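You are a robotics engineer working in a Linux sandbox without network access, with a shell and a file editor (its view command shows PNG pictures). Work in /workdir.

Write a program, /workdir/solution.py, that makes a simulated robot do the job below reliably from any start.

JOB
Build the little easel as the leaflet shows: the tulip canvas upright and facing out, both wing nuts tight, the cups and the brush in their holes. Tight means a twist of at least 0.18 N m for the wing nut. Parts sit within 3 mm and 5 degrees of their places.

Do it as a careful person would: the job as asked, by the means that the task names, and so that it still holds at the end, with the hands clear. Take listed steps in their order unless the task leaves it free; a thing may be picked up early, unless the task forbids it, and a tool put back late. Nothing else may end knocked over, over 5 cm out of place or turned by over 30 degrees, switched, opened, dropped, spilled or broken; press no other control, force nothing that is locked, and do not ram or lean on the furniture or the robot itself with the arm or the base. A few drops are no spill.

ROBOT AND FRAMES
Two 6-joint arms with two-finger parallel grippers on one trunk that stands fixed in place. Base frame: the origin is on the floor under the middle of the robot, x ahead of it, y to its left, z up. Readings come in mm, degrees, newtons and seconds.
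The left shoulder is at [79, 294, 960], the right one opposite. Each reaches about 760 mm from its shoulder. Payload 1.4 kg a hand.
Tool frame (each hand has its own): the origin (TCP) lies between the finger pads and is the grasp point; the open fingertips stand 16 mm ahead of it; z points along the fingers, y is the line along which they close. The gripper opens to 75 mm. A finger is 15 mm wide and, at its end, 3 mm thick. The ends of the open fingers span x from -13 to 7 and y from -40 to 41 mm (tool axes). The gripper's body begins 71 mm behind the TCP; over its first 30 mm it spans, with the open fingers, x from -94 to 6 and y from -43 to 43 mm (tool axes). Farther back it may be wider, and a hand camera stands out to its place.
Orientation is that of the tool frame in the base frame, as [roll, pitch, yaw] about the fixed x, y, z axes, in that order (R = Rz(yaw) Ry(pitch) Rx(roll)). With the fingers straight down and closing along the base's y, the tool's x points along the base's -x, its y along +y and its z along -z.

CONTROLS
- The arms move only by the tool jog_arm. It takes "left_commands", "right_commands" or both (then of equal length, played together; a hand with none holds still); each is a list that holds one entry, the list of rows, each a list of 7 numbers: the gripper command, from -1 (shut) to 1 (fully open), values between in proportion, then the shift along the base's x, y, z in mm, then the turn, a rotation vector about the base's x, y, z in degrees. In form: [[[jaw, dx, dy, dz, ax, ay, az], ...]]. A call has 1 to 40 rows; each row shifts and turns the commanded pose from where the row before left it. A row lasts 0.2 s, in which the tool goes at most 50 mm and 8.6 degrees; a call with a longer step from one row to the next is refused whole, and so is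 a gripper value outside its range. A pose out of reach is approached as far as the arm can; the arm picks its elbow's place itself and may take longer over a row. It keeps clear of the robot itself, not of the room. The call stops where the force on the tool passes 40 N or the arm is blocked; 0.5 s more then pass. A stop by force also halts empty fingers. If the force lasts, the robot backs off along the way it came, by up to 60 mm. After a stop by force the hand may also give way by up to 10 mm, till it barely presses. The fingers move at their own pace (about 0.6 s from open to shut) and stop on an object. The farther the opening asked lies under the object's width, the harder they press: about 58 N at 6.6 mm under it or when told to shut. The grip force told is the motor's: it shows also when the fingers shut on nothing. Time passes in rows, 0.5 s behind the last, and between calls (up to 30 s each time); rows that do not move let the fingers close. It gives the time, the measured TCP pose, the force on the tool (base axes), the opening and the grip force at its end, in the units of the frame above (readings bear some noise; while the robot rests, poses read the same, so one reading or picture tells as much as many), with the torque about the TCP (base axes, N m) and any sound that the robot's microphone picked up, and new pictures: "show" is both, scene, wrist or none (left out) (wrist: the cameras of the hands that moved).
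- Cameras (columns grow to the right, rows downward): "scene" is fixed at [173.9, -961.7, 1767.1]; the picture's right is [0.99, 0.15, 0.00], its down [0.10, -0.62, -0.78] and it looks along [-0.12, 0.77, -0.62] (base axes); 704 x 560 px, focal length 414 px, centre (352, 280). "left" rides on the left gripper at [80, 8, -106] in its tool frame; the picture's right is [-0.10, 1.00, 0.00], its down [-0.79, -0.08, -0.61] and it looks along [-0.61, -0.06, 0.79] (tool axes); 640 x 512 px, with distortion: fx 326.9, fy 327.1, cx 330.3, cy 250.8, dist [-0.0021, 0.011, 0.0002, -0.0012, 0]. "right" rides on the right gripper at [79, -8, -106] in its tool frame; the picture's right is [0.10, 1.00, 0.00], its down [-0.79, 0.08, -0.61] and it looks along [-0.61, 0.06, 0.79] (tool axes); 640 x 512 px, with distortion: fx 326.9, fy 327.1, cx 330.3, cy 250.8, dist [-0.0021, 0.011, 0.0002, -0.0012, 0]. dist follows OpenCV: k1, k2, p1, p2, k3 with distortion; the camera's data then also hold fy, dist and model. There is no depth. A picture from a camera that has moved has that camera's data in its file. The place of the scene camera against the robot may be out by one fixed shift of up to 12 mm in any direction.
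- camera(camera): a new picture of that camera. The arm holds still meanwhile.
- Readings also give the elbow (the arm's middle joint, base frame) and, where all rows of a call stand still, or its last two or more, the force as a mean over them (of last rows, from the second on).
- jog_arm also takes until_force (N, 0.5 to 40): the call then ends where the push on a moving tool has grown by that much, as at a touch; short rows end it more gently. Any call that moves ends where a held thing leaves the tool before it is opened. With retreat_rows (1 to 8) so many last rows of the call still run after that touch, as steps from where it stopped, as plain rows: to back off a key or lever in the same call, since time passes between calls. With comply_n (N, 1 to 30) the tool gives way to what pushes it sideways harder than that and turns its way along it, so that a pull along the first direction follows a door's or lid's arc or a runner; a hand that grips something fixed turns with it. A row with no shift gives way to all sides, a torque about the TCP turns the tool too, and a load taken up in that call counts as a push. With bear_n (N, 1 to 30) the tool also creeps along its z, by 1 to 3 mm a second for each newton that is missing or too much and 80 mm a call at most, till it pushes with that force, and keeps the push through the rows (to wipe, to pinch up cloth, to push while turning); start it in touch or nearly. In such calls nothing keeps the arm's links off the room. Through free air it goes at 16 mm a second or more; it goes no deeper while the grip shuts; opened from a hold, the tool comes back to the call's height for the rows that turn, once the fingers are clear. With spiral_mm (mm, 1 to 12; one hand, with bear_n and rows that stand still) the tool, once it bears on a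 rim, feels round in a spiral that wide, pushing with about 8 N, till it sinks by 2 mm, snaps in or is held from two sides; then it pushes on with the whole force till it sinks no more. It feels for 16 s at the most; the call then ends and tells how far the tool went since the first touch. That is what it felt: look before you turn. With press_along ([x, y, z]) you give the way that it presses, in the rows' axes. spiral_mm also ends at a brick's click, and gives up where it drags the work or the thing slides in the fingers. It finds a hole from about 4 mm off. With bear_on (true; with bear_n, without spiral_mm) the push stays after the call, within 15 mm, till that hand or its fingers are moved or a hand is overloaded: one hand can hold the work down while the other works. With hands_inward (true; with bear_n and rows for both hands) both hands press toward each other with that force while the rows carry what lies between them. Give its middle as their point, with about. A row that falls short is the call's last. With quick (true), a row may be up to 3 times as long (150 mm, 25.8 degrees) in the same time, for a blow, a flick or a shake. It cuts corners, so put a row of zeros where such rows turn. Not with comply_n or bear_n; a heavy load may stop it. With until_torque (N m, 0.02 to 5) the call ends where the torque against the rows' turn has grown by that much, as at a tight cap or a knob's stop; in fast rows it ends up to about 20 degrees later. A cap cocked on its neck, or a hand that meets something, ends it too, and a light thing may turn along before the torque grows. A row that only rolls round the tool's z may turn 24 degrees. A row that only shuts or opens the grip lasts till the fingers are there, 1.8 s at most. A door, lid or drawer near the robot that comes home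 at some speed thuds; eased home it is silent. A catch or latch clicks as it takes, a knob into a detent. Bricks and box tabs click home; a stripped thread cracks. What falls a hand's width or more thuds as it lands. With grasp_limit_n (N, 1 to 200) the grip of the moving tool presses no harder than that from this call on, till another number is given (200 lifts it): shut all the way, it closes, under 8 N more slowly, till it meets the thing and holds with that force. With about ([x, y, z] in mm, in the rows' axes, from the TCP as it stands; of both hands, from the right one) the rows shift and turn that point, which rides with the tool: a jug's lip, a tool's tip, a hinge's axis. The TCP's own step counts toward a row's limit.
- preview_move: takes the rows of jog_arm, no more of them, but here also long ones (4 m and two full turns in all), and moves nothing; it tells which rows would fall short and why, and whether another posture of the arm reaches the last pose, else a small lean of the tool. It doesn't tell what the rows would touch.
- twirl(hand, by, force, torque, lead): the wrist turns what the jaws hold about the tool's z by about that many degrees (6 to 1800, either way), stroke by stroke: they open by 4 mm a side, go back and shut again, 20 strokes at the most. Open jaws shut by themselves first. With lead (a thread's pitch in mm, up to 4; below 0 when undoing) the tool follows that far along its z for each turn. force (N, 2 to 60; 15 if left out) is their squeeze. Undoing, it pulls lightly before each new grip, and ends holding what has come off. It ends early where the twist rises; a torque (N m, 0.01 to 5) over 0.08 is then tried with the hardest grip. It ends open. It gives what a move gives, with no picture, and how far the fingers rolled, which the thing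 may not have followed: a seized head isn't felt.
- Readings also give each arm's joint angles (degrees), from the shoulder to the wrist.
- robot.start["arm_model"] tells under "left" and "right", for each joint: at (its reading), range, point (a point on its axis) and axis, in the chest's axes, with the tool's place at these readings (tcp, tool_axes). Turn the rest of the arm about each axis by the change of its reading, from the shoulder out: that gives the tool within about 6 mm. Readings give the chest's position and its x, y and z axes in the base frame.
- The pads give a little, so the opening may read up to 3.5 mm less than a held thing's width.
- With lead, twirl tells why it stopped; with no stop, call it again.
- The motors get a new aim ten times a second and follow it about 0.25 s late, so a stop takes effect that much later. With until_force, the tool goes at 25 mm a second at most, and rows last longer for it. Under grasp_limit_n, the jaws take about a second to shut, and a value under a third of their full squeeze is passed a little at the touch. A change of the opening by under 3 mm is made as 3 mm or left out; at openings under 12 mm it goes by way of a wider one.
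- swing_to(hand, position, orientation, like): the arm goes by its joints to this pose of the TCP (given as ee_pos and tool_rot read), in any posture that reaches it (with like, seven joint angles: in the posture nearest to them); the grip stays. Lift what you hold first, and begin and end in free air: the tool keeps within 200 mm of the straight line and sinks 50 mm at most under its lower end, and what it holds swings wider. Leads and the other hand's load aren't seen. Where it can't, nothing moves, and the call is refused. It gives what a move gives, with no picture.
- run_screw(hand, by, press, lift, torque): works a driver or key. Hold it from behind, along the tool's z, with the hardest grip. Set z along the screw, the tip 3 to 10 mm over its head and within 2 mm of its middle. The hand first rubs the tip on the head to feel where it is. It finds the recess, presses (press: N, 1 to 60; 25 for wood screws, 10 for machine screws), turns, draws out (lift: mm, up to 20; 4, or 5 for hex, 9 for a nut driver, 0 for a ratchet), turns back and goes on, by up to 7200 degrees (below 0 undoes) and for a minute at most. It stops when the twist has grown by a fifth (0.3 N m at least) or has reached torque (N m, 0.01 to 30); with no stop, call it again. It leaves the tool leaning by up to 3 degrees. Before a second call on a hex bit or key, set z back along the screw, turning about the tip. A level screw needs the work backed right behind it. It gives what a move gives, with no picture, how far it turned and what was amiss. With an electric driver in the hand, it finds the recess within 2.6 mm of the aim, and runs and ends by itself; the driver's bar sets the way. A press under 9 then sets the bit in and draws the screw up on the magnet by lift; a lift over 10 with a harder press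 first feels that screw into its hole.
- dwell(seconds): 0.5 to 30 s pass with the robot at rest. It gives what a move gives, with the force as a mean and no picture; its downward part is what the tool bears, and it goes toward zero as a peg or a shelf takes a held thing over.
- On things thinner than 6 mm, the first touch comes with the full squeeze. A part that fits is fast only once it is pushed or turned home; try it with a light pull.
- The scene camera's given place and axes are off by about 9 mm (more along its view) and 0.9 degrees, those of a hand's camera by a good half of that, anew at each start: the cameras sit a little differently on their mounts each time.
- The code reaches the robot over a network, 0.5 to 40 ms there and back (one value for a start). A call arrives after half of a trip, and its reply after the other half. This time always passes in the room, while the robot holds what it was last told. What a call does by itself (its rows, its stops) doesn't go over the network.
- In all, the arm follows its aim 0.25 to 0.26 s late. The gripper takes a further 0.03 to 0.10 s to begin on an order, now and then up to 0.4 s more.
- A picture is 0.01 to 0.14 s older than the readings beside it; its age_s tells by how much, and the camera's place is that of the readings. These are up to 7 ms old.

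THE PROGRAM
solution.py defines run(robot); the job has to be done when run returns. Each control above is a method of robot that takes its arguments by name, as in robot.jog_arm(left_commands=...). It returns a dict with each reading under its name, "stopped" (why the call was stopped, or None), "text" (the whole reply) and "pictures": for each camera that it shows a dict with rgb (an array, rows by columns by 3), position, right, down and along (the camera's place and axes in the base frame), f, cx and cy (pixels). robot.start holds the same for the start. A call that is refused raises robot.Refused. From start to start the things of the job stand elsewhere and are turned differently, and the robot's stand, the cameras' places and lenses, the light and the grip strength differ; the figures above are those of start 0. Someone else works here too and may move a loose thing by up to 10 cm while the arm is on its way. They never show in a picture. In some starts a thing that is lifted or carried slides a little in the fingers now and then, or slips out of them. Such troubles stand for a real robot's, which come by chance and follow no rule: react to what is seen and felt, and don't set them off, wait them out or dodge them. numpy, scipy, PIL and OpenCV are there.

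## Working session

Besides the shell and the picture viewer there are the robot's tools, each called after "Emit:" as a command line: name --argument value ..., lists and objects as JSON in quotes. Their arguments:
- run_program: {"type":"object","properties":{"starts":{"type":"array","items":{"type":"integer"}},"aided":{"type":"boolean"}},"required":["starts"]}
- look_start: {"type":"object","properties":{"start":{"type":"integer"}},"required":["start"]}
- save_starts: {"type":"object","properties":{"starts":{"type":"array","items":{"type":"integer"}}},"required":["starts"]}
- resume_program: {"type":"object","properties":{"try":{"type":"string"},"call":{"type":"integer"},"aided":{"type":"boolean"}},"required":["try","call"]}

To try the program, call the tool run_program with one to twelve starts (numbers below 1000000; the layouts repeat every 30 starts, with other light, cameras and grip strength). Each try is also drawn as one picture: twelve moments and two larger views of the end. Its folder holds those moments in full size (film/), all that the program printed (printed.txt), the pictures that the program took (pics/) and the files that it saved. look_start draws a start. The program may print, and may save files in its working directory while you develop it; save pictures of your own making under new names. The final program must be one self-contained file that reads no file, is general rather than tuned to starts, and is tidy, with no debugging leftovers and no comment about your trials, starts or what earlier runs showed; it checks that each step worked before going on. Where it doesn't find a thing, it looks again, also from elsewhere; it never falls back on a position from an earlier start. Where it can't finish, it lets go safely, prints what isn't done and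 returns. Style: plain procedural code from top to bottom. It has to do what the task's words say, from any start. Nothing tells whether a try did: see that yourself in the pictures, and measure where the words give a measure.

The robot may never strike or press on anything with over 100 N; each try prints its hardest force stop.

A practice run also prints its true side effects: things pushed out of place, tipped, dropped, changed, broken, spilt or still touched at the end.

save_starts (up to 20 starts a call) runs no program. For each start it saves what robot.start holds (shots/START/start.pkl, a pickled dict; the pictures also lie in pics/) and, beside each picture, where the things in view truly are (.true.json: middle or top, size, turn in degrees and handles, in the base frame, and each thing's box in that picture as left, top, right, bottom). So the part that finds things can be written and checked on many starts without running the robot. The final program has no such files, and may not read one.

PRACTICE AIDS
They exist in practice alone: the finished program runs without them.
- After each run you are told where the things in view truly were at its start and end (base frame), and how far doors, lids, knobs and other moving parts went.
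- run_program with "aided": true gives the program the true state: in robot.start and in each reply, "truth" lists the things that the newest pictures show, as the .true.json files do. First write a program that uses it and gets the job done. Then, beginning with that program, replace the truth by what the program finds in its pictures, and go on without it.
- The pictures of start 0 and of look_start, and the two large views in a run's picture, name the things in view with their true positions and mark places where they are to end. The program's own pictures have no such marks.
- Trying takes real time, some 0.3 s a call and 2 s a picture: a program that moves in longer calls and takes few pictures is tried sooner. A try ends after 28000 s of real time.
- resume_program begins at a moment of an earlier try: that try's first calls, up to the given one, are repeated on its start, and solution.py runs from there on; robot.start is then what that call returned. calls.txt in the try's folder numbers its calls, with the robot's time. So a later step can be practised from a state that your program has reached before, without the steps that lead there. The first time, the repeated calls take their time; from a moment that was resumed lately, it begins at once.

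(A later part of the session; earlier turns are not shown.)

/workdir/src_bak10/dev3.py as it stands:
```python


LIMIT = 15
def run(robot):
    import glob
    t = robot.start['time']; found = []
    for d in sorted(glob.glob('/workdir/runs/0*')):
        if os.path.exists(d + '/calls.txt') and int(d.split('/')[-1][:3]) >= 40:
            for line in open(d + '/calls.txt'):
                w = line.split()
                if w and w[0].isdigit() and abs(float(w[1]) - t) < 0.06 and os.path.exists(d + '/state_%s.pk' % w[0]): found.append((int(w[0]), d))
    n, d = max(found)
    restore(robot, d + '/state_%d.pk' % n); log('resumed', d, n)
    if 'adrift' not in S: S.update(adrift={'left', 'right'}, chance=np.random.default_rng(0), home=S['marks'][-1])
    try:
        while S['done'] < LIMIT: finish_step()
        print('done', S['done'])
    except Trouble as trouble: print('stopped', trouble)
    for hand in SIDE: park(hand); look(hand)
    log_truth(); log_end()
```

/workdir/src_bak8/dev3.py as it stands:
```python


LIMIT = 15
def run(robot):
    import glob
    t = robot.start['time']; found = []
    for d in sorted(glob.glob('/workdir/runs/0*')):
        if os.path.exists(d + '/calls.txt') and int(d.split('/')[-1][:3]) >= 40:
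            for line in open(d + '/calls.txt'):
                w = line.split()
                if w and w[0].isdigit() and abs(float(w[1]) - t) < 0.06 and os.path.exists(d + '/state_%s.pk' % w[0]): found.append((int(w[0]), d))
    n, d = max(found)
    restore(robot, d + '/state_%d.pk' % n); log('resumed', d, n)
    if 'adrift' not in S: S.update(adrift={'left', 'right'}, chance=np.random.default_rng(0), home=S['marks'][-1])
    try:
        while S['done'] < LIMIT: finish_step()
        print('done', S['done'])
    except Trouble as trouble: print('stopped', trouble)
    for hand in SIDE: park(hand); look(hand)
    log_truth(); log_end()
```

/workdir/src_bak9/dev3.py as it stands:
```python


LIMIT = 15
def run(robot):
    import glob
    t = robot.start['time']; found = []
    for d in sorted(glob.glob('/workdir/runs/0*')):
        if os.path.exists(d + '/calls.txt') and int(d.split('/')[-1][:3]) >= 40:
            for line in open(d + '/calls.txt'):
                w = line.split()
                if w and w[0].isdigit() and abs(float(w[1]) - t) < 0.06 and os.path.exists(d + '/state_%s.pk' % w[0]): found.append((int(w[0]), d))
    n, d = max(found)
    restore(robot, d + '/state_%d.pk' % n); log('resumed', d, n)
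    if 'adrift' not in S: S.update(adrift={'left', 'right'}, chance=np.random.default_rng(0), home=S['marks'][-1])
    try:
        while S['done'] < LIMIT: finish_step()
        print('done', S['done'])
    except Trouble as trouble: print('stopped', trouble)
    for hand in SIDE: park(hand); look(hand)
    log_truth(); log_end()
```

```bash
cd /workdir && sed -n 420,800p src/work.py
```

```text
    """The cheapest next move of one of these parts; failing that, a push for a part that is hard to grip where it lies."""
    move = min((plan_move(name, step, keep_off) for name in names), key=lambda move: move['cost'])
    for name in dict.fromkeys([*names, move['name']]) if move['cost'] > 40 else ():
        kind, pose = S['things'][name]['kind'], S['things'][name]['pose']
        take = both_hands(pick_costs, kind, pose[None], scenery(without(name)))[0] + own_costs(kind)
        if kind not in STORED + ('cup',) and take.min() > 8:
            first = plan_push(name) or np.isinf(move['cost']) and make_room(name, keep_off)
            if first:
                return first
    return move


HOLDERS = ('rack', 'stand', 'leaflet')
STORED = ('canvas', 'washer', 'brush')
# What the hands need free round the easel: before it, and at its sides till the pegs are in.
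ELBOW_ROOM = np.array([[(-130, -230, 12), (130, 0, 200)], [(-215, -70, -8), (215, 130, 200)]])
HOVER = 45.0


# ---------------------------------------------------------------- taking and putting

def retreat(hand, distance=HOVER):
    """Draws the hand straight back to where it has most room."""
    T, boxes = tool(hand), obstacles(hand)
    ways = unit([UP, UP - T[:3, 2], -T[:3, 2], -T[:3, 2] * [1, 1, 0.2]])
    q, slack = solve_arm(hand, frame(ways * np.linspace(0.15, 1, 6)[:, None, None] * distance) @ T)
    free = clearance(hand, q.reshape(-1, 6), opening(hand), boxes, load_of(hand)).reshape(6, -1)
    score = np.minimum(free.min(0), 3) * 10 + free[-1] + 10 * np.minimum(slack.min(0), 0)
    S['goal'][hand] = T
    glide(hand, frame(ways[score.argmax()] * distance) @ T, 8)


def close_look(move, up, width):
    """Hovers over the part, and gives the move's tool pose anew for where the part is seen to be."""
    hand, name, thing = move['hand'], move['name'], S['things'][move['name']]
    park(OTHER[hand])
    roomy = clearance(hand, solve_arm(hand, frame([0.7 * up, up]) @ move['T'])[0], 75, obstacles(hand)).min() > 8
    S['failed'].append(move)
    travel(hand, frame(up) @ move['T'], 75 if roomy else width)
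    view = tinted(look(hand))
    result = sight(view, name, 21)
    if result['support'] < 0.7 and 'hunted' in thing:
        higher = sight(view, name, 36, 4, 7)
        result = higher if higher['support'] > max(result['support'] + 0.2, 0.65) else result
    least = (0.7 if np.ptp(bounds(thing['model'])) > 60 else 0.55) - 0.15 * ('hunted' in thing)
    if result['count'] < 25 or result['support'] < least and 'hunted' in thing:
        other = sight(tinted(look_at(hand, name, 170)), name, 21)
        result = other if result['count'] < 25 or other['support'] > 0.75 else result
        travel(hand, frame(up) @ move['T'], width)
    if result['support'] < least:
        S['doubts'].add(name)
        raise Trouble('the ' + name + ' is not where it was')
    S['failed'].pop()
    before, slid = thing['pose'], gap(thing['pose'], result['pose'])
    thing['pose'] = nudged(before, slid[[0, 1, 5]])
    return shift(z=slid[2]) @ thing['pose'] @ inv(before) @ move['T']


def push(move):
    """Sets the shut fingers down behind the part and pushes it over the table."""
    hand, name, path, up = (move[key] for key in ('hand', 'name', 'path', 'up'))
    T, thing, ahead = close_look(move, up, 0), S['things'][name], unit(path[-1] - path[-2])
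    glide(hand, frame(up) @ T, width=0)
    settle(hand, T, (0, 0, 16), 1.2, tries=3, step=6)
    drive(hand, frame(path) @ T, ahead * KINDS[thing['kind']]['weight'] / 2, pace=(5, 3))
    log('pushed along', path[-1], gap(T, tool(hand)))
    S['doubts'].add(name)
    S['failed'].append(move)
    glide(hand, frame(-7 * ahead) @ S['goal'][hand], 4)
    thing['pose'] = move['motion'] @ thing['pose']
    retreat(hand, 30)


def grasp(move):
    """Takes hold of a part as planned, after a close look at it. Gives the way up from there."""
    hand, name, grip, askew = (move[key] for key in ('hand', 'name', 'grip', 'askew'))
    thing = S['things'][name]
    kind, up = KINDS[thing['kind']], way_up(thing['kind'], move['T'], askew)
    T = close_look(move, up, wide(thing['kind'], askew))
    S['failed'].append(move)
    glide(hand, frame(up * 0.6) @ T, width=wide(thing['kind'], askew))
    settle(hand, frame(6 * unit(up)) @ T, PAD[:3, 3], 1.2, tries=3)
    settle(hand, T, PAD[:3, 3], 0.8, tries=3)
    if grip['dip']:
        glide(hand, shift(z=-grip['dip']) @ T, 1.5)
    set_grip(hand, 0, 2, grasp_limit_n=kind.get('force', 200))
    log('gripped', name, opening(hand), S['now'][hand + '_gripper_force'], off_by(hand, T, PAD[:3, 3]))
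    if not grip['width'] - 4.5 < opening(hand) < (wide(thing['kind'], askew) - 4 if askew else grip['width'] + 2 + 3 * (name == 'base')):
        set_grip(hand, wide(thing['kind'], askew))
        S['doubts'].add(name)
        raise Trouble('the fingers missed the ' + name)
    S['failed'].pop()
    pose = inv(grip['pose'])
    slid = gap(pose @ frame(kind['middle']), inv(tool(hand)) @ T @ pose @ frame(kind['middle'])) * [1, 0, 1, 0, 1, 0]
    pose = frame(apply(pose, kind['middle']) + slid[:3], rot(slid[3:]) @ pose[:3, :3]) @ inv(frame(kind['middle']))
    S['held'] = dict(S['things'].pop(name), name=name, hand=hand, pose=pose, taken=pose, weight=kind['weight'],
                     width=min(opening(hand), grip['width'] - 2), source=thing['pose'])
    return up


def pick(move):
    hand, up = move['hand'], grasp(move)
    if move['askew']:
        relax(hand)
    load, lifts = load_of(hand), frame(np.array([[0.3], [0.5], [0.75], [1]]) * up) @ S['goal'][hand]
    free = room(apply(lifts, load[:, :3]), load[:, 3], scenery({})) > 4
    glide(hand, lifts[max(np.cumprod(free).sum() - 1, 0)], 8)
    log('lifted', gap(S['goal'][hand], tool(hand)))


def let_go(hand):
    held, S['held'] = S['held'], None
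    drive(hand, [S['goal'][hand]] * 3, width=min(opening(hand) + 10, 75))
    return held


def put_down(hand, pose):
    """Sets the held part down on the table at pose; if it meets something early for the second time, it is left there."""
    held = S['held']
    T = pose @ inv(held['pose'])
    travel(hand, shift(z=HOVER) @ T)
    try:
        settle(hand, shift(z=6) @ T, PAD[:3, 3], 1.5, tries=2)
        glide(hand, shift(z=-1) @ T, 3)
    except Trouble:
        if S['held'] is None or 'balked' not in held:
            held['balked'] = True
            raise
        S['doubts'].add(held['name'])
    let_go(hand)
    S['things'][held['name']] = new_thing(held['kind'], pose)
    retreat(hand)


def easel_parts(step):
    """The model, in the base's frame, of what the step's part fits into, and how well its place is known.

    The uprights have play, so only the edges near the mouth count for what goes onto them.
    """
    model, mouths = built(S['done']), apply(frame(step['out'] * step['lead']) @ step['goal'], np.array(step['tips'], float))
    height = mouths[0, 2]
    if height <= 0:
        model = S['things']['base']['model']
    else:
        near = (norm(model['points'][:, None] - mouths).min(1) < 55) & (model['points'][:, 2] > 0.1)
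        rods = [rod for rod in model['rods'] if norm(rod[0] - mouths).min() < 55]
        model = dict(model, rods=rods, **{key: model[key][near] for key in ('points', 'tangents')})
    play = 1.5 + height / 100
    return model, known_about(frame(mouths.mean(0)), (play, play, 1.0), (0.3, 0.3, 0.3 + play / 5))


def around(view):
    """What may hide the held part and what may hide its mate, placed in the view."""
    held, back = S['held'], inv(view['pose'])
    hand, W = back @ tool(held['hand']), back @ S['things']['base']['pose']
    others = [(thing['model'], back @ thing['pose']) for name, thing in S['things'].items()
              if name != 'base' and norm(thing['pose'][:2, 3] - S['things']['base']['pose'][:2, 3]) < 330]
    if view['hand'] != held['hand']:
        others.append((bulky(round(opening(held['hand'])), held['hand']), hand))
    return others + [(S['things']['base']['model'], W)], others + [(held['model'], hand @ held['pose'])]


def slop(C, point):
    """The spread, in a model's frame, that a fit has beyond its own reckoning: most along the line of sight."""
    line = (inv(C)[:3, 3] - point) * 0.008
    spread = np.diag(np.square([0.1] * 3 + [0.15] * 3))
    spread[:3, :3] += np.outer(line, line)
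    return spread


def edge_info(view, model, C, others):
    """What the model's edges would tell about its pose in the view; a sliver of it counts for little."""
    points, tangents = contour(view, model, C, others)
    if len(points) < 8:
        return np.zeros((6, 6))
    J = slope(view, C, points, image_edges(view, C, points, tangents)[1])
    return J.T @ J / 4 * min(len(points) / 50, 1) ** 8


def watch(step, goal):
    """Takes the free hand to a new place from which its camera best sees the held part meet its place."""
    held, W = S['held'], S['things']['base']['pose']
    hand, mate, easel_known = OTHER[held['hand']], *easel_parts(step)
    tips = np.array(step['tips'], float)
    point = apply(W @ frame(step['out'] * step['lead']) @ goal, tips.mean(0))
    boxes = obstacles(hand)
    for T in (way_in(step, goal, 0), way_in(step, goal, step['lead'])):
        boxes += arm_boxes(held['hand'], solve_arm(held['hand'], T)[0], 75, load_of(held['hand']), 20)
    options = np.concatenate([lookouts(hand, point, distance, boxes)[:25] for distance in (200, 250, 310)])
    part = tool(held['hand']) @ held['pose']
    own = unit((inv(part) @ camera_pose(held['hand'], angles(held['hand'])))[:3, 3] - tips.mean(0))
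    known = np.diag(1 / np.square([2.0] * 6))
    known[:3, :3] += (np.eye(3) - np.outer(own, own)) / 0.6 ** 2
    across = np.diag([1, 0.1, 0.1] if step['kind'] == 'canvas' else 1 - 0.8 * np.abs(step['out']))
    doubts = []
    for T in options:
        view = dict(S['blank'][hand], pose=T @ S['mount'][hand])
        for_part, for_mate = around(view)
        C, E, X = inv(view['pose']) @ part, inv(view['pose']) @ W, adjoint(inv(part) @ W)
        spread = X @ np.linalg.inv(edge_info(view, mate, E, for_mate) + easel_known) @ X.T + slop(C, tips.mean(0))
        info = edge_info(view, held['model'], C, for_part)
        spread = np.linalg.inv(known + np.linalg.solve(np.eye(6) + info @ spread, info))
        at_tips = [across @ goal[:3, :3] @ adjoint(frame(-tip))[:3] for tip in tips]
        doubts.append(np.sqrt(max(np.trace(A @ spread @ A.T) for A in at_tips)) + 0.5 * np.exp(-norm(gap(tool(hand), T)[:3]) / 70))
    for k in np.argsort(doubts)[:4]:
        try:
            travel(hand, options[k], 75)
            log('watch', len(options), np.sort(doubts)[[0, len(doubts) // 2]], options[k][:3, 3])
            return [hand]
        except Trouble:
            continue
    return []


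def see_base(view, reach=5):
    """Fits the base to the view, near where it was last seen."""
    base = S['things']['base']
    prior, others = inv(view['pose']) @ base['pose'], in_front(view, 'base')
    start = best_shift(view, base['model'], prior, reach, others)
    result = fit(view, base['model'], start, [6, 6, 1.5, 0.3, 0.3, 2], others, (4, 2.5, 1.5, 1, 0.8), prior)
    result['pose'] = view['pose'] @ result['C']
    log_fit(view, 'base', base['model'], result, others, gap(base['pose'], result['pose']))
    return result


def follow_base(views, reach=5):
    """Notes where the base has been pushed to, if it has. True if it was seen."""
    base = S['things']['base']
    good = [r for r in (see_base(view, reach) for view in views) if r['support'] > 0.65 and r['count'] > 70]
    if good:
        moved = np.average([gap(base['pose'], r['pose'])[[0, 1, 5]] for r in good], 0, [r['count'] ** 2 for r in good])
        if norm(moved[:2]) > 2.5 or abs(moved[2]) > 0.6:
            log('easel moved', moved)
            base['pose'] = nudged(base['pose'], moved)
    return len(good) > 0


def see_mate(view, step, others):
    """Fits the part of the easel that the step's part goes into."""
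    mate, known = easel_parts(step)
    prior = inv(view['pose']) @ S['things']['base']['pose']
    starts = (prior, best_shift(view, mate, prior, 9, others))
    result = max((fit(view, mate, start, known, others, (3, 2, 1.5, 1, 0.8), prior) for start in starts), key=lambda r: r['support'])
    log_fit(view, 'mate', mate, result, others, untwist(inv(prior) @ result['C']))
    return result


def known_about(T, shifts, turns):
    """A prior in a model's frame, from spreads along and about the axes of a frame T in it."""
    back = adjoint(inv(T))
    return back.T @ np.diag(1 / np.square([*shifts, *turns])) @ back


def evidence(result, prior, hold, spread, least=0):
    """What a fit's edges alone tell about the change from its prior, given a further spread: a weight and a pull."""
    damp = np.linalg.inv(np.eye(6) + result['info'] @ spread) * (result['support'] > 0.45 and result['count'] > least)
    return damp @ result['info'], damp @ (result['info'] + hold) @ untwist(inv(prior) @ result['C'])


def see_held(view, others):
    """Fits the held part in its own hand's view, and follows it if it has slid between the pads."""
    held = S['held']
    to_camera = inv(view['pose']) @ tool(held['hand'])
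    prior, pads = to_camera @ held['taken'], inv(held['taken']) @ PAD
    hold = known_about(pads, (1, 0.25, 1), (0.4, 0.7, 0.4))
    result = fit(view, held['model'], prior, hold, others, (2.5, 1.5, 1, 0.8))
    if result['support'] < (0.5 if result['count'] < 80 else 0.75):
        loose = known_about(pads, (4, 0.4, 4), (0.7, 6, 0.7))
        starts = [prior @ pads @ shift(x, 0, z) @ ry(turn) @ inv(pads) for x, z, turn in SLIDES]
        best = max((fit(view, held['model'], start, loose, others, prior=prior) for start in starts), key=lambda r: r['support'])
        if best['support'] > max(result['support'] + 0.15, 0.65):
            log('slid in the hand', result['support'], best['support'], untwist(inv(prior @ pads) @ best['C'] @ pads))
            prior, hold = best['C'], hold / 4
            held.update(taken=inv(to_camera) @ prior, slid=True)
            result = fit(view, held['model'], prior, hold, others, (1.5, 1, 0.8))
    log_fit(view, 'held ' + held['name'], held['model'], result, others, untwist(inv(prior @ pads) @ result['C'] @ pads))
    return result['support'], hold, *evidence(result, prior, hold, slop(prior, pads[:3, 3]))


SLIDES = [(0, 0, 0), (0, 0, 4), (4, 0, 0), (-4, 0, 0), (0, 0, 6), (0, 0, -6), (0, 0, 13), (0, 0, -13)]


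def line_up(step, hands):
    """Measures how the held part stands to its place in the easel, with the cameras of these hands, its own first.

    Two small errors are weighed, both in the part's frame: of the hand against the easel, and of the part in the hand.
    True if the part was seen in the hand.
    """
    held, views = S['held'], [look(hand) for hand in hands]
    seen = follow_base(views)
    W, tip = S['things']['base']['pose'], np.mean(step['tips'], 0)
    known = easel_parts(step)[1]
    support, hold, weight, own_pull = see_held(views[0], around(views[0])[0])
    X = inv(W) @ tool(held['hand']) @ held['taken']
    total, pull, both = np.zeros((12, 12)), np.concatenate([np.zeros(6), own_pull]), np.hstack([np.eye(6)] * 2)
    total[:6, :6], total[6:, 6:] = known_about(inv(held['taken']), (2.5, 2.5, 2.5), (0.5, 0.5, 0.5)), hold + weight
    for view in views:
        for_part, for_mate = around(view)
        prior = inv(view['pose']) @ W
        mate = see_mate(view, step, for_mate)
        seen |= mate['support'] > 0.4
        if view is views[0]:
            weight, more = evidence(mate, prior, known, slop(prior, apply(X, tip)))
            total[:6, :6] += adjoint(X).T @ weight @ adjoint(X)
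            pull[:6] -= adjoint(X).T @ more
        elif mate['support'] > 0.45:
            so_far, A = both @ np.linalg.solve(total, pull), adjoint(inv(X))
            spread = A @ np.linalg.inv(mate['info'] + known) @ A.T + slop(mate['C'] @ X, tip)
            hold = np.linalg.inv(both @ np.linalg.solve(total, both.T) + spread) / 2
            prior = mate['C'] @ X @ twist(so_far)
            starts = (prior, mate['C'] @ inv(W) @ tool(held['hand']) @ held['pose'])
            part = max((fit(view, held['model'], start, hold, for_part, (3, 2, 1.5, 1, 0.8), prior) for start in starts),
                       key=lambda r: r['support'])
            log_fit(view, held['name'], held['model'], part, for_part, untwist(inv(prior) @ part['C']))
            if 'slid' in held and part['support'] < 0.58:
                raise Trouble('the ' + held['name'] + ' has slid in the fingers')
            weight, more = evidence(part, prior, hold, spread, 27)
            total += both.T @ weight @ both
            pull += both.T @ (more + weight @ so_far)
    if not seen:
        S['doubts'].add('base')
        raise Trouble('the easel is not where it was')
    change = np.linalg.solve(total, pull)
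    log('line_up', change, np.sqrt(np.diag(both @ np.linalg.solve(total, both.T))))
    held['pose'] = held['taken'] @ twist(both @ change)
    return support > 0.5


def ramp(keys):
    """Rows between key rows; the first number of a key tells how many rows lead to it."""
    keys = np.array(keys, float)
    return np.concatenate([keys[:1, 1:]] + [np.linspace(a[1:], b[1:], int(b[0]) + 1)[1:] for a, b in zip(keys, keys[1:])])


def leaning(step, goal, signs):
    """The tool's poses, forces and bearing points that work a part in: it lands leaning, so that one edge dips into the
    hole, slides till that edge meets the hole's wall, and is then set straight."""
    held, W = S['held'], S['things']['base']['pose']
    out = W[:3, :3] @ step['out']
    u, v = signs[0] * W[:3, 0], signs[1] * np.cross(out, W[:3, 0])
    mouth = frame(out * step['lead']) @ W @ goal @ inv(held['pose'])
    tips = apply(held['pose'], np.array(step['tips'], float))
    first = tips[(apply(mouth, tips) @ u).argmax()]
    lean, swing = (5.0, 0.0) if len(tips) == 1 else (3.0, 1.3)
    # rows, lean to u and to v, swing of the far tip, slide along u and v, height, force along u and v, press, way to the middle
    k = ramp([(0, lean, 5, -swing, -2.2, -2.2, 5, 0, 0, 0, 0), (4, lean, 5, -swing, -2.2, -2.2, -1.5, 0, 0, 0, 0),
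              (2, lean, 5, -swing, -2.2, -2.2, -1.5, 0, 0, 1, 0), (6, lean, 5, -swing, 1.2, 1.2, -1.5, 0.7, 0.7, 1, 0),
              (2, lean, 5, -swing, 1.2, 1.2, -3, 0.7, 0.7, 1.2, 0), (5, 0, 5, -swing, 0, 1.2, -4, 0, 0.7, 1.2, 1),
              (5, 0, 5, swing, 0, 1.2, -4, 0, 0.7, 1.2, 1), (5, 0, 0, 0, 0, 0, -5, 0, 0, 1.5, 1),
              (2, 0.7, 0, 0, 0, 0, -5, 0, 0, 1.8, 1), (2, -0.7, -1, 0, 0, 0, -5, 0, 0, 1.8, 1), (2, 0, 0, 0, 0, 0, -5, 0, 0, 1.8, 1)])
    k[:, 5] = np.maximum(k[:, 5], -0.9 / stiffness(held['hand'], mouth, first, out))
    u2, v2, pivot = step['sense'] * u, step['sense'] * v, apply(mouth, first)
    turns = rot(k[:, :3] @ [np.cross(out, u), np.cross(out, v), np.cross(v2, u)])
    poses = frame(pivot + k[:, 3:6] @ [u2, v2, out], turns) @ frame(-pivot) @ mouth
    return poses, k[:, 6:9] @ [u2, v2, -out], first + k[:, 9:] * (tips.mean(0) - first)


def height_of(step, goal):
    """How far the held part's tips still are from home, the farthest of them."""
    held, W = S['held'], S['things']['base']['pose']
    tips = np.array(step['tips'], float)
    return ((apply(inv(W) @ tool(held['hand']) @ held['pose'], tips) - apply(goal, tips)) @ step['out']).max()


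def way_in(step, goal, height):
    """The tool's pose with the held part so high over its home."""
    return S['things']['base']['pose'] @ frame(step['out'] * height) @ goal @ inv(S['held']['pose'])


def turned(T, point, turns):
    """The tool's pose turned about one of its points by each of the rotation vectors."""
    return frame(apply(T, point), rot(turns)) @ frame(-apply(T, point)) @ T


def relax(hand):
    """Takes the strain off a hand that is held fast."""
    S['lag'][hand] = np.zeros(6)
    for _ in range(2):
        drive(hand, [tool(hand)] * 2)
```

```bash
cd /workdir && sed -n 800,1172p src/work.py
```

```text
def press_home(step, goal, hands):
    """Pushes the entered part home, harder and with a wiggle where it sticks. True if it got there."""
    held, W = S['held'], S['things']['base']['pose']
    hand, out, tip = held['hand'], W[:3, :3] @ step['out'], apply(held['pose'], np.mean(step['tips'], 0))
    before = height_of(step, goal)
    S['goal'][hand] = way_in(step, goal, max(min(before, step['lead'] - 5), 0))
    for height in (before - 12, -1) if before > 16 else (-1,):
        glide(hand, way_in(step, goal, height), 6, push=-out * step['force'][0] / 2, point=tip)
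        log('home?', height_of(step, goal), off_by(hand, way_in(step, goal, 0), tip))
        if height_of(step, goal) > max(before - 4, 12):
            return False
    T = way_in(step, goal, 0)
    wiggle = np.array([(1, 0), (0, 1), (-1, 0), (0, -1), (0, 0), (0, 0)]) @ [W[:3, 0], np.cross(out, W[:3, 0])] * 0.8
    for force in step['force']:
        drive(hand, turned(T, tip, wiggle), -out * force, tip, (6, 2))
        log('pushed', force, height_of(step, goal), off_by(hand, T, tip), gap(T, tool(hand))[3:], S['now'][hand + '_force'])
        if height_of(step, goal) < 0.8:
            break
    drive(hand, [way_in(step, goal, min(height_of(step, goal), 0))] * 2, -out / 2, tip, (6, 2))
    log('eased', height_of(step, goal), off_by(hand, T, tip))
    return height_of(step, goal) < (6.5 if step['kind'] in ('cup', 'brush') else 3.3)


def centre_home(step, goal, hands):
    """Stands the canvas down in the middle of the groove, along which it can slide. True if it got there."""
    held, along = S['held'], S['things']['base']['pose'][:3, 0]
    hand, lead, floor = held['hand'], 0.0, 0.0
    for attempt in range(10):
        S['goal'][hand], T = tool(hand), frame(along * lead) @ way_in(step, goal, floor)
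        settle(hand, shift(z=4) @ T, held['pose'][:3, 3], 1.0, tries=2)
        drive(hand, shift(z=np.array([2, 0, -1, -1, -1])) @ T, -np.array([0, 0, 0, 1, 2])[:, None] * UP, held['pose'][:3, 3])
        line_up(step, hands)
        aside = off_by(hand, way_in(step, goal, 0), held['pose'][:3, 3]) @ along
        log('aside', aside, height_of(step, goal))
        if abs(aside) < 0.6 + 0.1 * attempt or height_of(step, goal) > 6.5:
            return height_of(step, goal) < 6.5
        lead, floor = lead - aside / 2, np.clip(height_of(step, goal) - 1.5, 0, 3)
    return False


def caught(step, goal, hands):
    """True if the nut is seen to have sunk far enough onto its stud for the thread to hold it."""
    line_up(step, hands)
    log('caught?', height_of(step, goal))
    return height_of(step, goal) < step['lead'] - 2.6


def drop_home(step, goal, hands):
    """Lowers the washer till the fingertips are just over the crossbar. True if it is seen to be on the stud."""
    held = S['held']
    S['goal'][held['hand']] = way_in(step, goal, height_of(step, goal))
    glide(held['hand'], way_in(step, goal, 4), 2)
    seen = line_up(step, hands)
    off = off_by(held['hand'], way_in(step, goal, 0), held['pose'][:3, 3])
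    log('home?', seen, off, (tool(held['hand']) @ held['pose'])[2, 2])
    if seen and norm(off[:2]) < 8 and 7.8 < off[2] < 9.5:
        raise Trouble('the ' + held['name'] + ' sits too deep in the fingers to be let go on the stud')
    return seen and norm(off[:2]) < 8 and off[2] < 9.5


def twist_in(step, goal, hands):
    """Twists the entered peg on, under a push that the loose base can bear. True if it is far enough in to stay."""
    held = S['held']
    hand, out, tip = held['hand'], S['things']['base']['pose'][:3, :3] @ step['out'], apply(held['pose'], step['tips'][0])
    for force in step['force']:
        k = ramp([(0, 0, force / 2), (2, 0, force)] + [(3, 8, force), (3, -8, force)] * 4 + [(3, 0, force)])
        drive(hand, turned(way_in(step, goal, max(height_of(step, goal) - 2, 0)), tip, k[:, :1] * out), -k[:, 1:] * out, tip)
        drive(hand, [way_in(step, goal, height_of(step, goal))] * 3)
        line_up(step, hands)
        depth = step['lead'] - height_of(step, goal)
        log('twisted', force, depth, off_by(hand, way_in(step, goal, 0), tip))
        if not 1.5 < depth < 6:
            break
    return depth > 4.8


def enter(step, goal, signs):
    """Leans the held part into the mouth of its place, and follows it a little if it gives way."""
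    hand, (poses, forces, points) = S['held']['hand'], leaning(step, goal, signs)
    settle(hand, poses[0], points[0], 1.0, S['things']['base']['pose'][:3, :3] @ step['out'], 3)
    if not drive(hand, poses[1:], forces[1:], points[1:]):
        raise Trouble('the ' + hand + ' arm was stopped at the easel')
    for _ in range(2):
        if 1 < step['lead'] - height_of(step, goal) < step['bite']:
            log('probe', height_of(step, goal) - step['lead'])
            drive(hand, [way_in(step, goal, height_of(step, goal) - 1.5)] * 2, forces[-1], points[-1])


def insert(step, goal, hands):
    """Works the held part into the mouth of its place and then home."""
    held, lead = S['held'], step['lead']
    hand, out = held['hand'], S['things']['base']['pose'][:3, :3] @ step['out']
    strokes = np.array([leaning(step, goal, signs)[0][[0, 6, 14, 24]] for signs in step['leans']])
    q, slack = solve_arm(hand, strokes)
    free = clearance(hand, q.reshape(-1, 6), opening(hand), obstacles(hand)).reshape(slack.shape)
    ease = np.minimum(slack.min(1), 6) + np.minimum(free.min(1), 3) * 2
    order = [int(k) for k in np.argsort(-ease) if ease[k] > min(ease.max() - 2, 4)]
    log('leans', slack.min(1), free.min(1), order)
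    for attempt in range(12):
        settle(hand, way_in(step, goal, lead + 6), apply(held['pose'], np.mean(step['tips'], 0)), 1.5, out, 2)
        if attempt % 3 == 2:
            hands[1:] = watch(step, goal) or hands[1:]
        line_up(step, hands)
        if height_of(step, goal) > lead - step['bite']:
            enter(step, goal, step['leans'][order[attempt % len(order)]])
        log('entered?', attempt, height_of(step, goal) - lead)
        if height_of(step, goal) < lead - step['bite'] and step['finish'](step, goal, hands):
            return
        drive(hand, [tool(hand)] * 2)
    raise Trouble('the ' + held['name'] + ' did not go in')


def bring(step, goal):
    """Takes the held part to just before its place, and the other hand to where it can watch. Gives the hands that see it."""
    hand = S['held']['hand']
    travel(hand, S['things']['base']['pose'] @ frame(step['hover']) @ goal @ inv(S['held']['pose']))
    hands = [hand] + watch(step, goal)
    line_up(step, hands)
    return hands


# ---------------------------------------------------------------- checking a fitted part, and pinching a peg home

def see_fitted(view, name, step, least=0.56):
    """How the part that was let go sits in the easel, or None if the view doesn't show it there; and the easel's pose."""
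    thing = S['things'][name]
    follow_base([view])
    thing['pose'] = S['things']['base']['pose'] @ thing['seat']
    mate, slide = see_mate(view, step, in_front(view, 'base')), 4 * (step['kind'] == 'peg')
    hold, others = firmness(thing['seat'], 1.2 + slide * np.abs(step['out']), (1.5, 1.5, 1.5)), in_front(view, name)
    starts = [mate['C'] @ frame(step['out'] * way * slide) @ thing['seat'] for way in {0, -1, 1, -2, -3, 2} if slide or way == 0]
    part = max((fit(view, thing['model'], start, hold, others, (3, 2, 1.5, 1, 0.8)) for start in starts), key=lambda r: r['support'])
    seat, line = inv(mate['C']) @ part['C'], unit(apply(inv(mate['C']), (0, 0, 0)) - thing['seat'][:3, 3])
    off = gap(thing['seat'], seat)[:3] * (1 - np.abs(step['out']) * (slide > 0))
    log_fit(view, 'placed ' + name, thing['model'], part, others, gap(step['goal'], seat))
    log('placed', name, view['hand'], mate['support'], part['count'], part['support'], gap(step['goal'], seat)[:3], norm(off - line * (off @ line)))
    there = part['support'] > least and part['count'] > 20 and norm(off - line * (off @ line)) < 3
    return seat if there else None, view['pose'] @ mate['C']


def stands_straight(name):
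    """True unless one of the hands' cameras shows the brush leaning in its hole."""
    views = [tinted(look(hand)) for hand in SIDE]
    return all((view['pose'] @ sight(view, name, 4)['C'])[2, 2] > np.cos(np.radians(2.7)) for view in views)


def is_there(name, step):
    """True if a hand's camera shows the part in its place. The more views have failed to, the clearer the next must be."""
    hands = [S['things'][name]['by'], OTHER[S['things'][name]['by']]] * 3
    for turn in range(step['kind'] == 'canvas', 6):
        view = look(hands[turn]) if turn < 2 else look_at(hands[turn], name, 160 + 20 * turn)
        if see_fitted(view, name, step, min(0.56 + 0.04 * turn, 0.7))[0] is not None:
            return stands_straight(name) if name == 'brush' else name != 'canvas' or facing(view) >= 0
    return False


PINCH = np.array([-3.0, 0.0, 7.0])


def pinch_costs(hand, step, things, least=2):
    """The least cost of setting the fingers before a peg and behind its upright, first straight and then askew.

    Gives that cost and, in the base's frame, the tool's two poses; the hand comes from the upright's outer side.
    """
    outward = 90 - 90 * np.sign(step['goal'][0, 3])
    flip, pitch, roll, askew = np.array([(180 * (pitch > 0), pitch, roll, askew) for pitch in (-46, -50, -55, -60, 60, 63)
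                                         for roll in (0, -4, 4) for askew in (-33, 33)]).T
    poses = np.array([step['goal'] @ shift(y=-4) @ rx(roll) @ rz(outward + flip + turn) @ ry(-pitch) @ frame(R=DOWN) @ frame(-PINCH)
                      for turn in np.outer([0, 1, 1 / 3, 2 / 3], askew)])
    stations = np.concatenate([poses, shift(y=-8) @ poses[:1], shift(y=-8) @ poses[:1] @ shift(z=-30), poses[1:] @ shift(z=-30)])
    cost = effort(hand, things['base']['pose'] @ stations, 75, scenery(things), least) + np.abs(roll) / 4 + (pitch > 0)
    return cost.min(), poses[:2, cost.argmin()]


def pinch(hand, end, width):
    """Shuts the fingers bit by bit from that opening on, while the tool goes to end, and opens them again."""
    poses = np.concatenate([[S['goal'][hand]] * 3, between(S['goal'][hand], end, 10), [end] * 4])
    S['goal'][hand] = end
    send(hand, forward(hand, beyond(hand, solve_arm(hand, poses)[0])), ramp([(0, width + 8), (3, width), (10, 29), (3, 25)])[:, 0], grasp_limit_n=200)
    log('pinched', opening(hand), S['now'][hand + '_gripper_force'], gap(end, tool(hand)))
    set_grip(hand, 68)


def pinch_home(name, step):
    """Squeezes the entered peg into its upright. True once it is seen to be home.

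    The straight pinch ends when the peg's tip comes out behind and meets the finger; the askew one leaves room for the tip,
    and a last straight one sets the peg square again.
    """
    costs, poses = both_hands(pinch_costs, step, S['things'])
    log('pinch', costs)
    if np.isinf(costs.min()):
        raise Trouble('there is no room to press the ' + name + ' home')
    hand, (straight, askew) = list(SIDE)[costs.argmin()], poses[costs.argmin()]
    park(OTHER[hand])
    travel(hand, S['things']['base']['pose'] @ shift(y=-6) @ straight @ shift(z=-30), 75)
    for attempt in range(5):
        seat, W = see_fitted(look(hand), name, step)
        log_truth(name)
        if seat is not None:
            S['things'][name]['seat'] = seat
        proud = (S['things'][name]['seat'] - step['goal'])[:3, 3] @ step['out']
        if seat is not None and proud < 1.5 + 0.3 * attempt or seat is None and attempt > 0:
            break
        if proud > 6:
            settle(hand, W @ shift(y=1 - proud / 2) @ straight, PINCH, 1.5, tries=2, width=75)
            pinch(hand, W @ shift(y=-1) @ straight, 38 + proud)
        glide(hand, W @ straight)
        settle(hand, W @ shift(y=-1) @ askew, PINCH, 1.5, tries=2)
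        pinch(hand, W @ askew, 44)
        glide(hand, W @ shift(y=2) @ straight)
        pinch(hand, S['goal'][hand], 46)
        glide(hand, W @ straight @ shift(z=-30), width=75)
    return seat is not None and proud < 2.7


# ---------------------------------------------------------------- tightening a wing nut

def wrench_costs(hand, step, things, least=2, ends=np.arange(0, 360, 15), span=90):
    """The least cost of turning a nut on its stud by span degrees, so that the grip ends at one of these yaws; that grip and yaw."""
    W, G = things['base']['pose'], grip_poses('nut')
    stations = np.array([shift(z=z) @ rz(turn) for z in (3, 9) for turn in np.linspace(-8, span + 6, 5)] + [shift(z=35) @ rz(span)])
    T = frame(apply(W, step['goal'][:3, 3])) @ rz(ends)[:, None] @ stations[:, None, None] @ G
    others = boxes_of(block(-22, 22, -22, 22, 0, 24), W @ shift(-2 * step['goal'][0, 3]) @ step['goal'])
    cost = effort(hand, T.reshape(len(T), -1, 4, 4), 46, scenery(things) + others, least).reshape(T.shape[1:3])
    cost += own_costs('nut') + distrust(hand, T[0])
    turn, grip = np.unravel_index(cost.argmin(), cost.shape)
    return cost.min(), G[grip], ends[turn]


def reach_nut(name, step, ends, span):
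    """Takes the hand that can best turn the nut so to just over it. Gives that hand, its grip and the yaw to end at, or None."""
    costs, grips, ends = both_hands(wrench_costs, step, without(name), 2, ends, span)
    log('wrench', costs, ends)
    if np.isinf(costs.min()):
        return None
    hand, grip, end = list(SIDE)[costs.argmin()], grips[costs.argmin()], ends[costs.argmin()]
    at = S['things']['base']['pose'] @ S['things'][name]['seat']
    S['failed'].append(dict(hand=hand, T=frame(at[:3, 3]) @ rz(end - 8) @ grip))
    park(OTHER[hand])
    travel(hand, frame(at[:3, 3] + 25 * UP) @ rz(end + span) @ grip, 46)
    return hand, grip, end


def note_nut(name, pose):
    S['things'][name].update(pose=pose, seat=inv(S['things']['base']['pose']) @ pose)


def see_nut(hand, name, sure=0.62):
    """Notes where the nut stands and how it is turned; other turns are tried unless the fit is sure. True if it is there."""
    view, pose = look(hand), S['things']['base']['pose'] @ S['things'][name]['seat']
    prior = inv(view['pose']) @ pose
    best = fit(view, NUT, best_shift(view, NUT, prior, 6), [2, 2, 1, 0.5, 0.5, 1.5], (), (3, 2, 1.5, 1, 0.8), prior)
    if best['support'] < sure:
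        starts = [best_shift(view, NUT, prior @ rz(turn), 12) for turn in range(0, 180, 12)]
        other = max((fit(view, NUT, start, [3, 3, 1, 0.5, 0.5, 5]) for start in starts), key=lambda r: r['support'])
        best = other if other['support'] > best['support'] + 0.04 else best
    seen = view['pose'] @ best['C']
    log_fit(view, 'nut', NUT, best, (), gap(pose, seen))
    note_nut(name, frame(seen[:3, 3]) @ rz(yaw_of(seen)) if best['support'] > 0.55 else pose)
    return best['support'] > 0.55


def grip_nut(hand, name, grip, yaw):
    """Shuts the fingers on the nut with the grip at that yaw, high enough to clear the washer. Gives the place to turn about."""
    at = frame(S['things'][name]['pose'][:3, 3] + 1.5 * UP)
    settle(hand, at @ rz(yaw) @ grip, inv(grip)[:3, 3], 1.2, tries=2)
    if off_by(hand, S['goal'][hand], inv(grip)[:3, 3])[2] < -1.5:
        glide(hand, shift(z=2) @ S['goal'][hand])
    set_grip(hand, 0, 2, grasp_limit_n=200)
    return at


def free_nut(hand, name, grip, start, then=()):
    """Opens the fingers and goes on through the poses then. Notes how far they have turned the nut since that yaw."""
    thing, turn = S['things'][name], wrap(start - yaw_of(tool(hand) @ inv(grip)))
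    note_nut(name, thing['pose'] @ rz(-turn))
    thing['turned'] = thing.get('turned', 0) + turn
    S['failed'] = S['failed'] if turn < 20 else []
    drive(hand, [tool(hand)] * 3 + list(then), pace=(30, 8), width=46)


def twist_on(hand):
    """The clockwise torque (N m) of the fingers, from how far the soft joints trail their command."""
    q = angles(hand)
    J = leverage(hand, q, PAD[:3, 3]) / STIFFNESS[:, None]
    usual = np.diag(np.square(0.25 / np.array([5, 5, 5, 0.08, 0.08, 2])))
    return -np.linalg.solve(J.T @ J + usual, J.T @ (joints(hand, S['aim'][hand])[0] - q))[5]


def run_down(name, step):
    """Gives the nut quarter turns, held by its hub and by its wing tips in turn, till it bites. False if it isn't on the stud."""
    plan, misses = reach_nut(name, step, np.arange(0, 360, 15), 90), 0
    if plan is None:
        raise Trouble('there is no room to turn the ' + name)
    hand, grip, end = plan
    for _ in range(32):
        seen = see_nut(hand, name)
        start = min(end + 12 + (yaw_of(S['things'][name]['pose']) - end - 12) % 90, end + 96)
        at = grip_nut(hand, name, grip, start)
        misses = misses + 1 if opening(hand) < 9 else 0
        free = misses or drive(hand, at @ rz(np.linspace(start, end, 13)[1:]) @ grip, pace=(30, 8), until_torque=0.15)
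        yaw = end + wrap(yaw_of(tool(hand) @ inv(grip)) - end)
        log('stroke', start - end, yaw - end, opening(hand), twist_on(hand))
        if misses > 2 or not misses and (not free or yaw > end + 1.3):
            break
        free_nut(hand, name, grip, start, at @ rz(np.linspace(yaw, end + 90, 13)) @ grip)
    relax(hand)
    free_nut(hand, name, grip, start)
    retreat(hand, 25)
    return see_nut(hand, name, 1) or seen or not misses


def tighten(name, step):
    """Turns the nut on bit by bit, by its wing tips or else by its hub. True once it takes about twice the twist asked for."""
    before = yaw_of(S['things'][name]['pose'])
    for across, span, width in ((94, 30, 26), (0, 60, 9)):
        plan = reach_nut(name, step, before + across - span - np.array([0, 180]), span)
        if plan:
            break
    else:
        return False
    hand, grip, end = plan
    see_nut(hand, name)
    start = end + span + np.clip(wrap(yaw_of(S['things'][name]['pose']) - before, 180), -6, 6)
    at, twists, tight = grip_nut(hand, name, grip, start), [0, 0, 0], False
    for yaw in np.arange(start - 3, end - 7, -3):
        if tight or opening(hand) < width or not drive(hand, [at @ rz(yaw) @ grip] * 3):
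            break
        twists.append(twist_on(hand))
        log('tighten', start - yaw, opening(hand), twists[-1], S['now'][hand + '_ft_torque'][2])
        tight = (twists[-1] > 0.42 or min(twists[-4:]) > 0.32) and S['now'][hand + '_ft_torque'][2] > 0.2
    relax(hand)
    free_nut(hand, name, grip, start)
    retreat(hand, 25)
    see_nut(hand, name, 1)
    return tight


def screw_down(name, step):
    """Runs the nut down and tightens it. False if it isn't on the stud."""
    for attempt in range(9):
        if attempt % 3 == 0 and not run_down(name, step):
            return False
        if tighten(name, step) and S['things'][name]['turned'] > 1200:
            log('screwed', S['things'][name]['turned'])
            return True
    raise Trouble('the ' + name + ' could not be tightened')


# ---------------------------------------------------------------- the leaflet's steps

def step(kind, place, lead, hover, tips=((0, 0, 0),), out=UP, force=(2.5, 5, 10), sense=1, bite=3.2, finish=press_home,
         leans=((1, 1), (1, -1), (-1, -1), (-1, 1))):
    return dict(kind=kind, goal=shift(*place), lead=lead, hover=np.array(hover, float), tips=tips, out=np.array(out, float),
                force=force, sense=sense, bite=bite, finish=finish, leans=leans)


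ENDS = [(x, 0, 0) for x in POSTS]
ONE_WAY = ((1, -1), (-1, -1))
WASHERS = [step('washer', (x, 35, 172), 11, (0, 0, 36), sense=-1, bite=2.8, finish=drop_home) for x in POSTS]
NUTS = [step('nut', (x, 35, 174), 9, (0, 0, 34), sense=-1, bite=0.8, finish=caught) for x in POSTS]
# The second washer lies loose while the first nut is turned, so it is checked again after that.
STEPS = ([step('upright', (x, 35, 0), 18, (0, 0, 48), [(0, 0, -18)]) for x in POSTS[::-1]]
         + [step('peg', (x, 27.2, 22), 20, (0, -42, 18), [(0, 20, 0)], (0, -1, 0), (2.5, 3, 3.5),
                 bite=1.2, finish=twist_in, leans=ONE_WAY) for x in POSTS]
         + [step('ledge', (0, 35, 29), 131, (0, 0, 178), ENDS, sense=-1),
            step('canvas', (-0.7, 16.3, 42), 13, (0, -22, 42), ENDS, finish=centre_home, leans=ONE_WAY),
            step('clamp', (0, 35, 132), 28, (0, 0, 75), ENDS, sense=-1),
            step('crossbar', (0, 35, 160), 23, (0, 0, 48), ENDS, sense=-1)]
         + WASHERS + [NUTS[0], dict(WASHERS[1], again=True), NUTS[1]]
         + [step('cup', (x, -50, -20), 20, (0, 0, 48)) for x in (-45, 45)] + [step('brush', (103, -48, -20), 20, (0, 0, 48))])
```

```bash
cd /workdir && export OMP_NUM_THREADS=1 && (timeout 500 python replay.py runs/053_start303 60 2>&1 | tail -8 | cut -c1-250); cat src/dev3.py; cat simall.sh
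```

```text
ended: limit
calls 61 of 1010 done 0 largest difference 0.00


LIMIT = 4
def run(robot):
    import glob
    t = robot.start['time']; found = []
    for d in sorted(glob.glob('/workdir/runs/0*')):
        if os.path.exists(d + '/calls.txt') and int(d.split('/')[-1][:3]) >= 40:
            for line in open(d + '/calls.txt'):
                w = line.split()
                if w and w[0].isdigit() and abs(float(w[1]) - t) < 0.06 and os.path.exists(d + '/state_%s.pk' % w[0]): found.append((int(w[0]), d))
    n, d = max(found)
    restore(robot, d + '/state_%d.pk' % n); log('resumed', d, n)
    if 'adrift' not in S: S.update(adrift={'left', 'right'}, chance=np.random.default_rng(0), home=S['marks'][-1])
    try:
        while S['done'] < LIMIT: finish_step()
        print('done', S['done'])
    except Trouble as trouble: print('stopped', trouble)
    for hand in SIDE: park(hand); look(hand)
    log_truth(); log_end()
#!/bin/bash
export OMP_NUM_THREADS=1; cd /workdir
echo ${1:-$(seq 0 29)} | tr ', ' '\n\n' | xargs -P2 -I{} sh -c 'timeout 700 python sim.py {} > tmp/sim_{}.txt 2>&1'
for k in $(echo ${1:-$(seq 0 29)} | tr ',' ' '); do tail -2 tmp/sim_$k.txt | sed 's/array//; s/\[the [a-z0-9 ]* is out of reach\]/!/g'; done
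```

```bash
cd /workdir && cat replay.py && cat src/devlog.py && cat strip.py && ls runs | tail -12 && ls runs/053_start304 | grep -v '^state_' | head -20 && head -5 runs/053_start304/calls.txt | cut -c1-200
```

```text
# feeds solution.py the logged replies of a dev run: python replay.py RUN_DIR [calls]
import sys,os,re
exec(open('/workdir/dev.py').read())
d=os.path.abspath(sys.argv[1]); limit=int(sys.argv[2]) if len(sys.argv)>2 else 10**6
views={v['n']:v for v in run_views(d)}; calls={c['n']:c for c in loadall(d+'/calls.pk')}
class End(BaseException): pass
class R:
    class Refused(Exception): pass
    def __init__(s):
        s.n=0; s.worst=0
        s.start=pickle.load(open(glob.glob('/workdir/shots/%d/start.pkl'%(int(d.split('start')[1])%30))[0],'rb'))
        s.start=dict(s.start); c=calls[1]; h=c['hand']; T=c['aims'][0]
        s.start.update({k:v for k,v in c['now'].items()})
        s.start[h+'_ee_pos']=T[:3,3].tolist(); s.start[h+'_tool_rot']=Rotation.from_matrix(T[:3,:3]).as_euler('xyz',degrees=True).tolist(); s.now=s.start
    def step(s,table,what):
        s.n+=1
        if s.n>limit: raise End('limit')
        if table is not None and s.n not in table: raise End('call %d is not a %s'%(s.n,what))
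    def jog_arm(s,**kw):
        s.step(calls,'move'); c=calls[s.n]; rows=np.array(kw[c['hand']+'_commands'][0])
        diff=norm(G['S']['aim'][c['hand']][:3,3]+rows[:,1:4].sum(0)-c['aims'][-1][:3,3]); s.worst=max(s.worst,diff)
        if diff>3: raise End('call %d differs by %.1f'%(s.n,diff))
        s.now=c['now']; return s.now
    def swing_to(s,**kw): s.step(None,''); return dict(s.now,stopped=None)
    def camera(s,camera):
        s.step(views,'view'); v=views[s.n]
        return {'pictures':{camera:{'rgb':cv2.imread(v['file'])[:,:,::-1].copy(),'f':v['fx'],'fy':v['fy'],'cx':v['cx'],'cy':v['cy'],'dist':v['dist']}}}
G={}; exec(compile(open('/workdir/solution.py').read(),'solution.py','exec'),G); r=R(); os.chdir('/tmp')
try: G['run'](r)
except End as e: print('ended:',e)
print('calls',r.n,'of',max(calls),'done',G['S']['done'],'largest difference %.2f'%r.worst)
import pickle, time, os
np.set_printoptions(precision=2,suppress=True,linewidth=220)
D={'n':0,'v':0,'log':None,'calls':[],'t0':time.process_time()}
def log(*a):
    if D['log'] is None: D['log']=open('log.txt','w')
    print(f"[{D['n']}]",*[round(float(x),2) if isinstance(x,(float,np.floating)) else x for x in a],file=D['log']); D['log'].flush()
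def log_call(hand,part,options):
    D['n']+=1; r=S['now']
    with open('calls.pk','ab') as f: pickle.dump(dict(n=D['n'],hand=hand,aims=part[[0,-2,-1]],rows=len(part)-1,options=options,jaw=S['jaw'][hand],now={k:v for k,v in r.items() if k!='pictures'}),f)
    if r['stopped'] or 'reach' in r['text']: log('!!',hand,r['stopped'],[l for l in r['text'].split('\n') if 'reach' in l])
def log_view(view,reply):
    D['n']+=1; view['n']=D['n']
    d={k:v for k,v in view.items() if k not in ('rgb','gx','gy','blocked')}; d['mount']=S['mount'][view['hand']]; d['truth']=D['truth']=reply.get('truth')
    with open('views.pk','ab') as f: pickle.dump(d,f)
def truth(name,hand=None):
    r=S['robot'].camera(camera=hand or 'scene'); D['n']+=1
    return [t for t in r.get('truth',[]) if t['name']==name]
def log_fit(view,name,model,result,others,delta):
    log('  fit',name,'n',result['count'],'sup',result['support'],delta)
    pts=contour(view,model,result['C'],others)[0]
    with open('fits.pk','ab') as f: pickle.dump(dict(n=view['n'],name=name,uv=project(view,apply(result['C'],pts)),C=result['C'],support=result['support']),f)
def checkpoint(**extra):
    with open('state_%d.pk'%D['n'],'wb') as f: pickle.dump(({k:v for k,v in S.items() if k not in('robot','now','views')},{k:v for k,v in S['now'].items() if k!='pictures'},extra),f)
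def restore(robot,path):
    s,now,extra=pickle.load(open(path,'rb')); S.clear(); S['pressing']=None; S.update(s); S['robot']=robot; S['now']=now; D['n']=int(path.split('_')[-1][:-3]); return extra
def log_truth(name=None):
    kinds={'base':'base','upright':'upright','peg':'peg','ledge':'canvas ledge','canvas':'tulip','clamp':'clamp','crossbar':'crossbar','washer':'washer','nut':'nut','cup':'cup','brush':'brush'}
    tr=D.get('truth') or []; b=[t for t in tr if t['name']=='easel base']
    if b: D['base']=shift(*b[0]['centre'])@shift(z=13)@rz(b[0]['yaw'])
    if 'base' not in D: return
    for t in tr:
        if name is None or kinds[name.split()[0]] in t['name']:
            p=apply(inv(D['base']),t['centre'])
            if abs(p[0])<130 and abs(p[1])<85: log('  TRUTH',t['name'],p,'yaw',wrap(t['yaw']-yaw_of(D['base'])),'tilt',t['tilt'],t['foot_top_z'])
def restore_at(robot,run,n):
    import glob
    d=glob.glob('/workdir/runs/'+run+'*')[0]; k=max(k for k in [int(f.split('_')[-1][:-3]) for f in glob.glob(d+'/state_*.pk')] if k<=n); extra=restore(robot,d+'/state_%d.pk'%k); D['n']=n
    with open(d+'/calls.pk','rb') as f:
        while f.peek(1):
            c=pickle.load(f)
            if k<c['n']<=n: S['now']=c['now']; h=c['hand']; S['aim'][h]=c['aims'][-1]; S['jaw'][h]=c['jaw']; S['goal'][h]=tool(h)
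    return extra
def log_end():
    log('END',S['done'],S['now']['time'],time.process_time()-D['t0']); print('calls',D['n'],'cpu',round(time.process_time()-D['t0']))
def log_swing(hand): D['n']+=1
# builds the final solution.py: the sources without the development log
import ast
src=''.join(open(f'/workdir/src/{f}.py').read() for f in 'kin vis models parts ctl plan work find job'.split())
lines=src.split('\n'); drop=set()
def is_log(n): return isinstance(n,ast.Expr) and isinstance(n.value,ast.Call) and isinstance(n.value.func,ast.Name) and (n.value.func.id.startswith('log') or n.value.func.id=='checkpoint')
for node in ast.walk(ast.parse(src)):
    for field in ('body','orelse'):
        block=getattr(node,field,None)
        if isinstance(block,list) and block:
            assert not all(map(is_log,block)),block[0].lineno
            for n in filter(is_log,block): drop|=set(range(n.lineno-1,n.end_lineno))
out='\n'.join(l for k,l in enumerate(lines) if k not in drop)
old="""    reply = S['robot'].camera(camera=hand)
    view = make_view(reply['pictures'][hand])
"""
assert old in out
out=out.replace(old,"    view = make_view(S['robot'].camera(camera=hand)['pictures'][hand])\n")
open('/workdir/solution.py','w').write(out)
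# names that are set in a function and never read
for f in ast.walk(ast.parse(out)):
    if isinstance(f,ast.FunctionDef):
        st={n.id for n in ast.walk(f) if isinstance(n,ast.Name) and isinstance(n.ctx,ast.Store)}|{a.arg for a in f.args.args}
        ld={n.id for n in ast.walk(f) if isinstance(n,ast.Name) and isinstance(n.ctx,ast.Load)}
        if st-ld-{'_'}: print('never read in',f.name,st-ld-{'_'})
print(len(out.split('\n')),'lines, longest',max(map(len,out.split('\n'))))
051_start280
052_start264
053_start282
053_start283
053_start284
053_start289
053_start294
053_start302
053_start303
053_start304
053_start307
053_start309
calls.pk
calls.txt
film
film.png
fits.pk
log.txt
pics
printed.txt
solution.py
views.pk
1 3.8 s jog_arm
2 5.5 s jog_arm
3 5.5 s camera
4 7.1 s jog_arm
5 7.1 s camera
```

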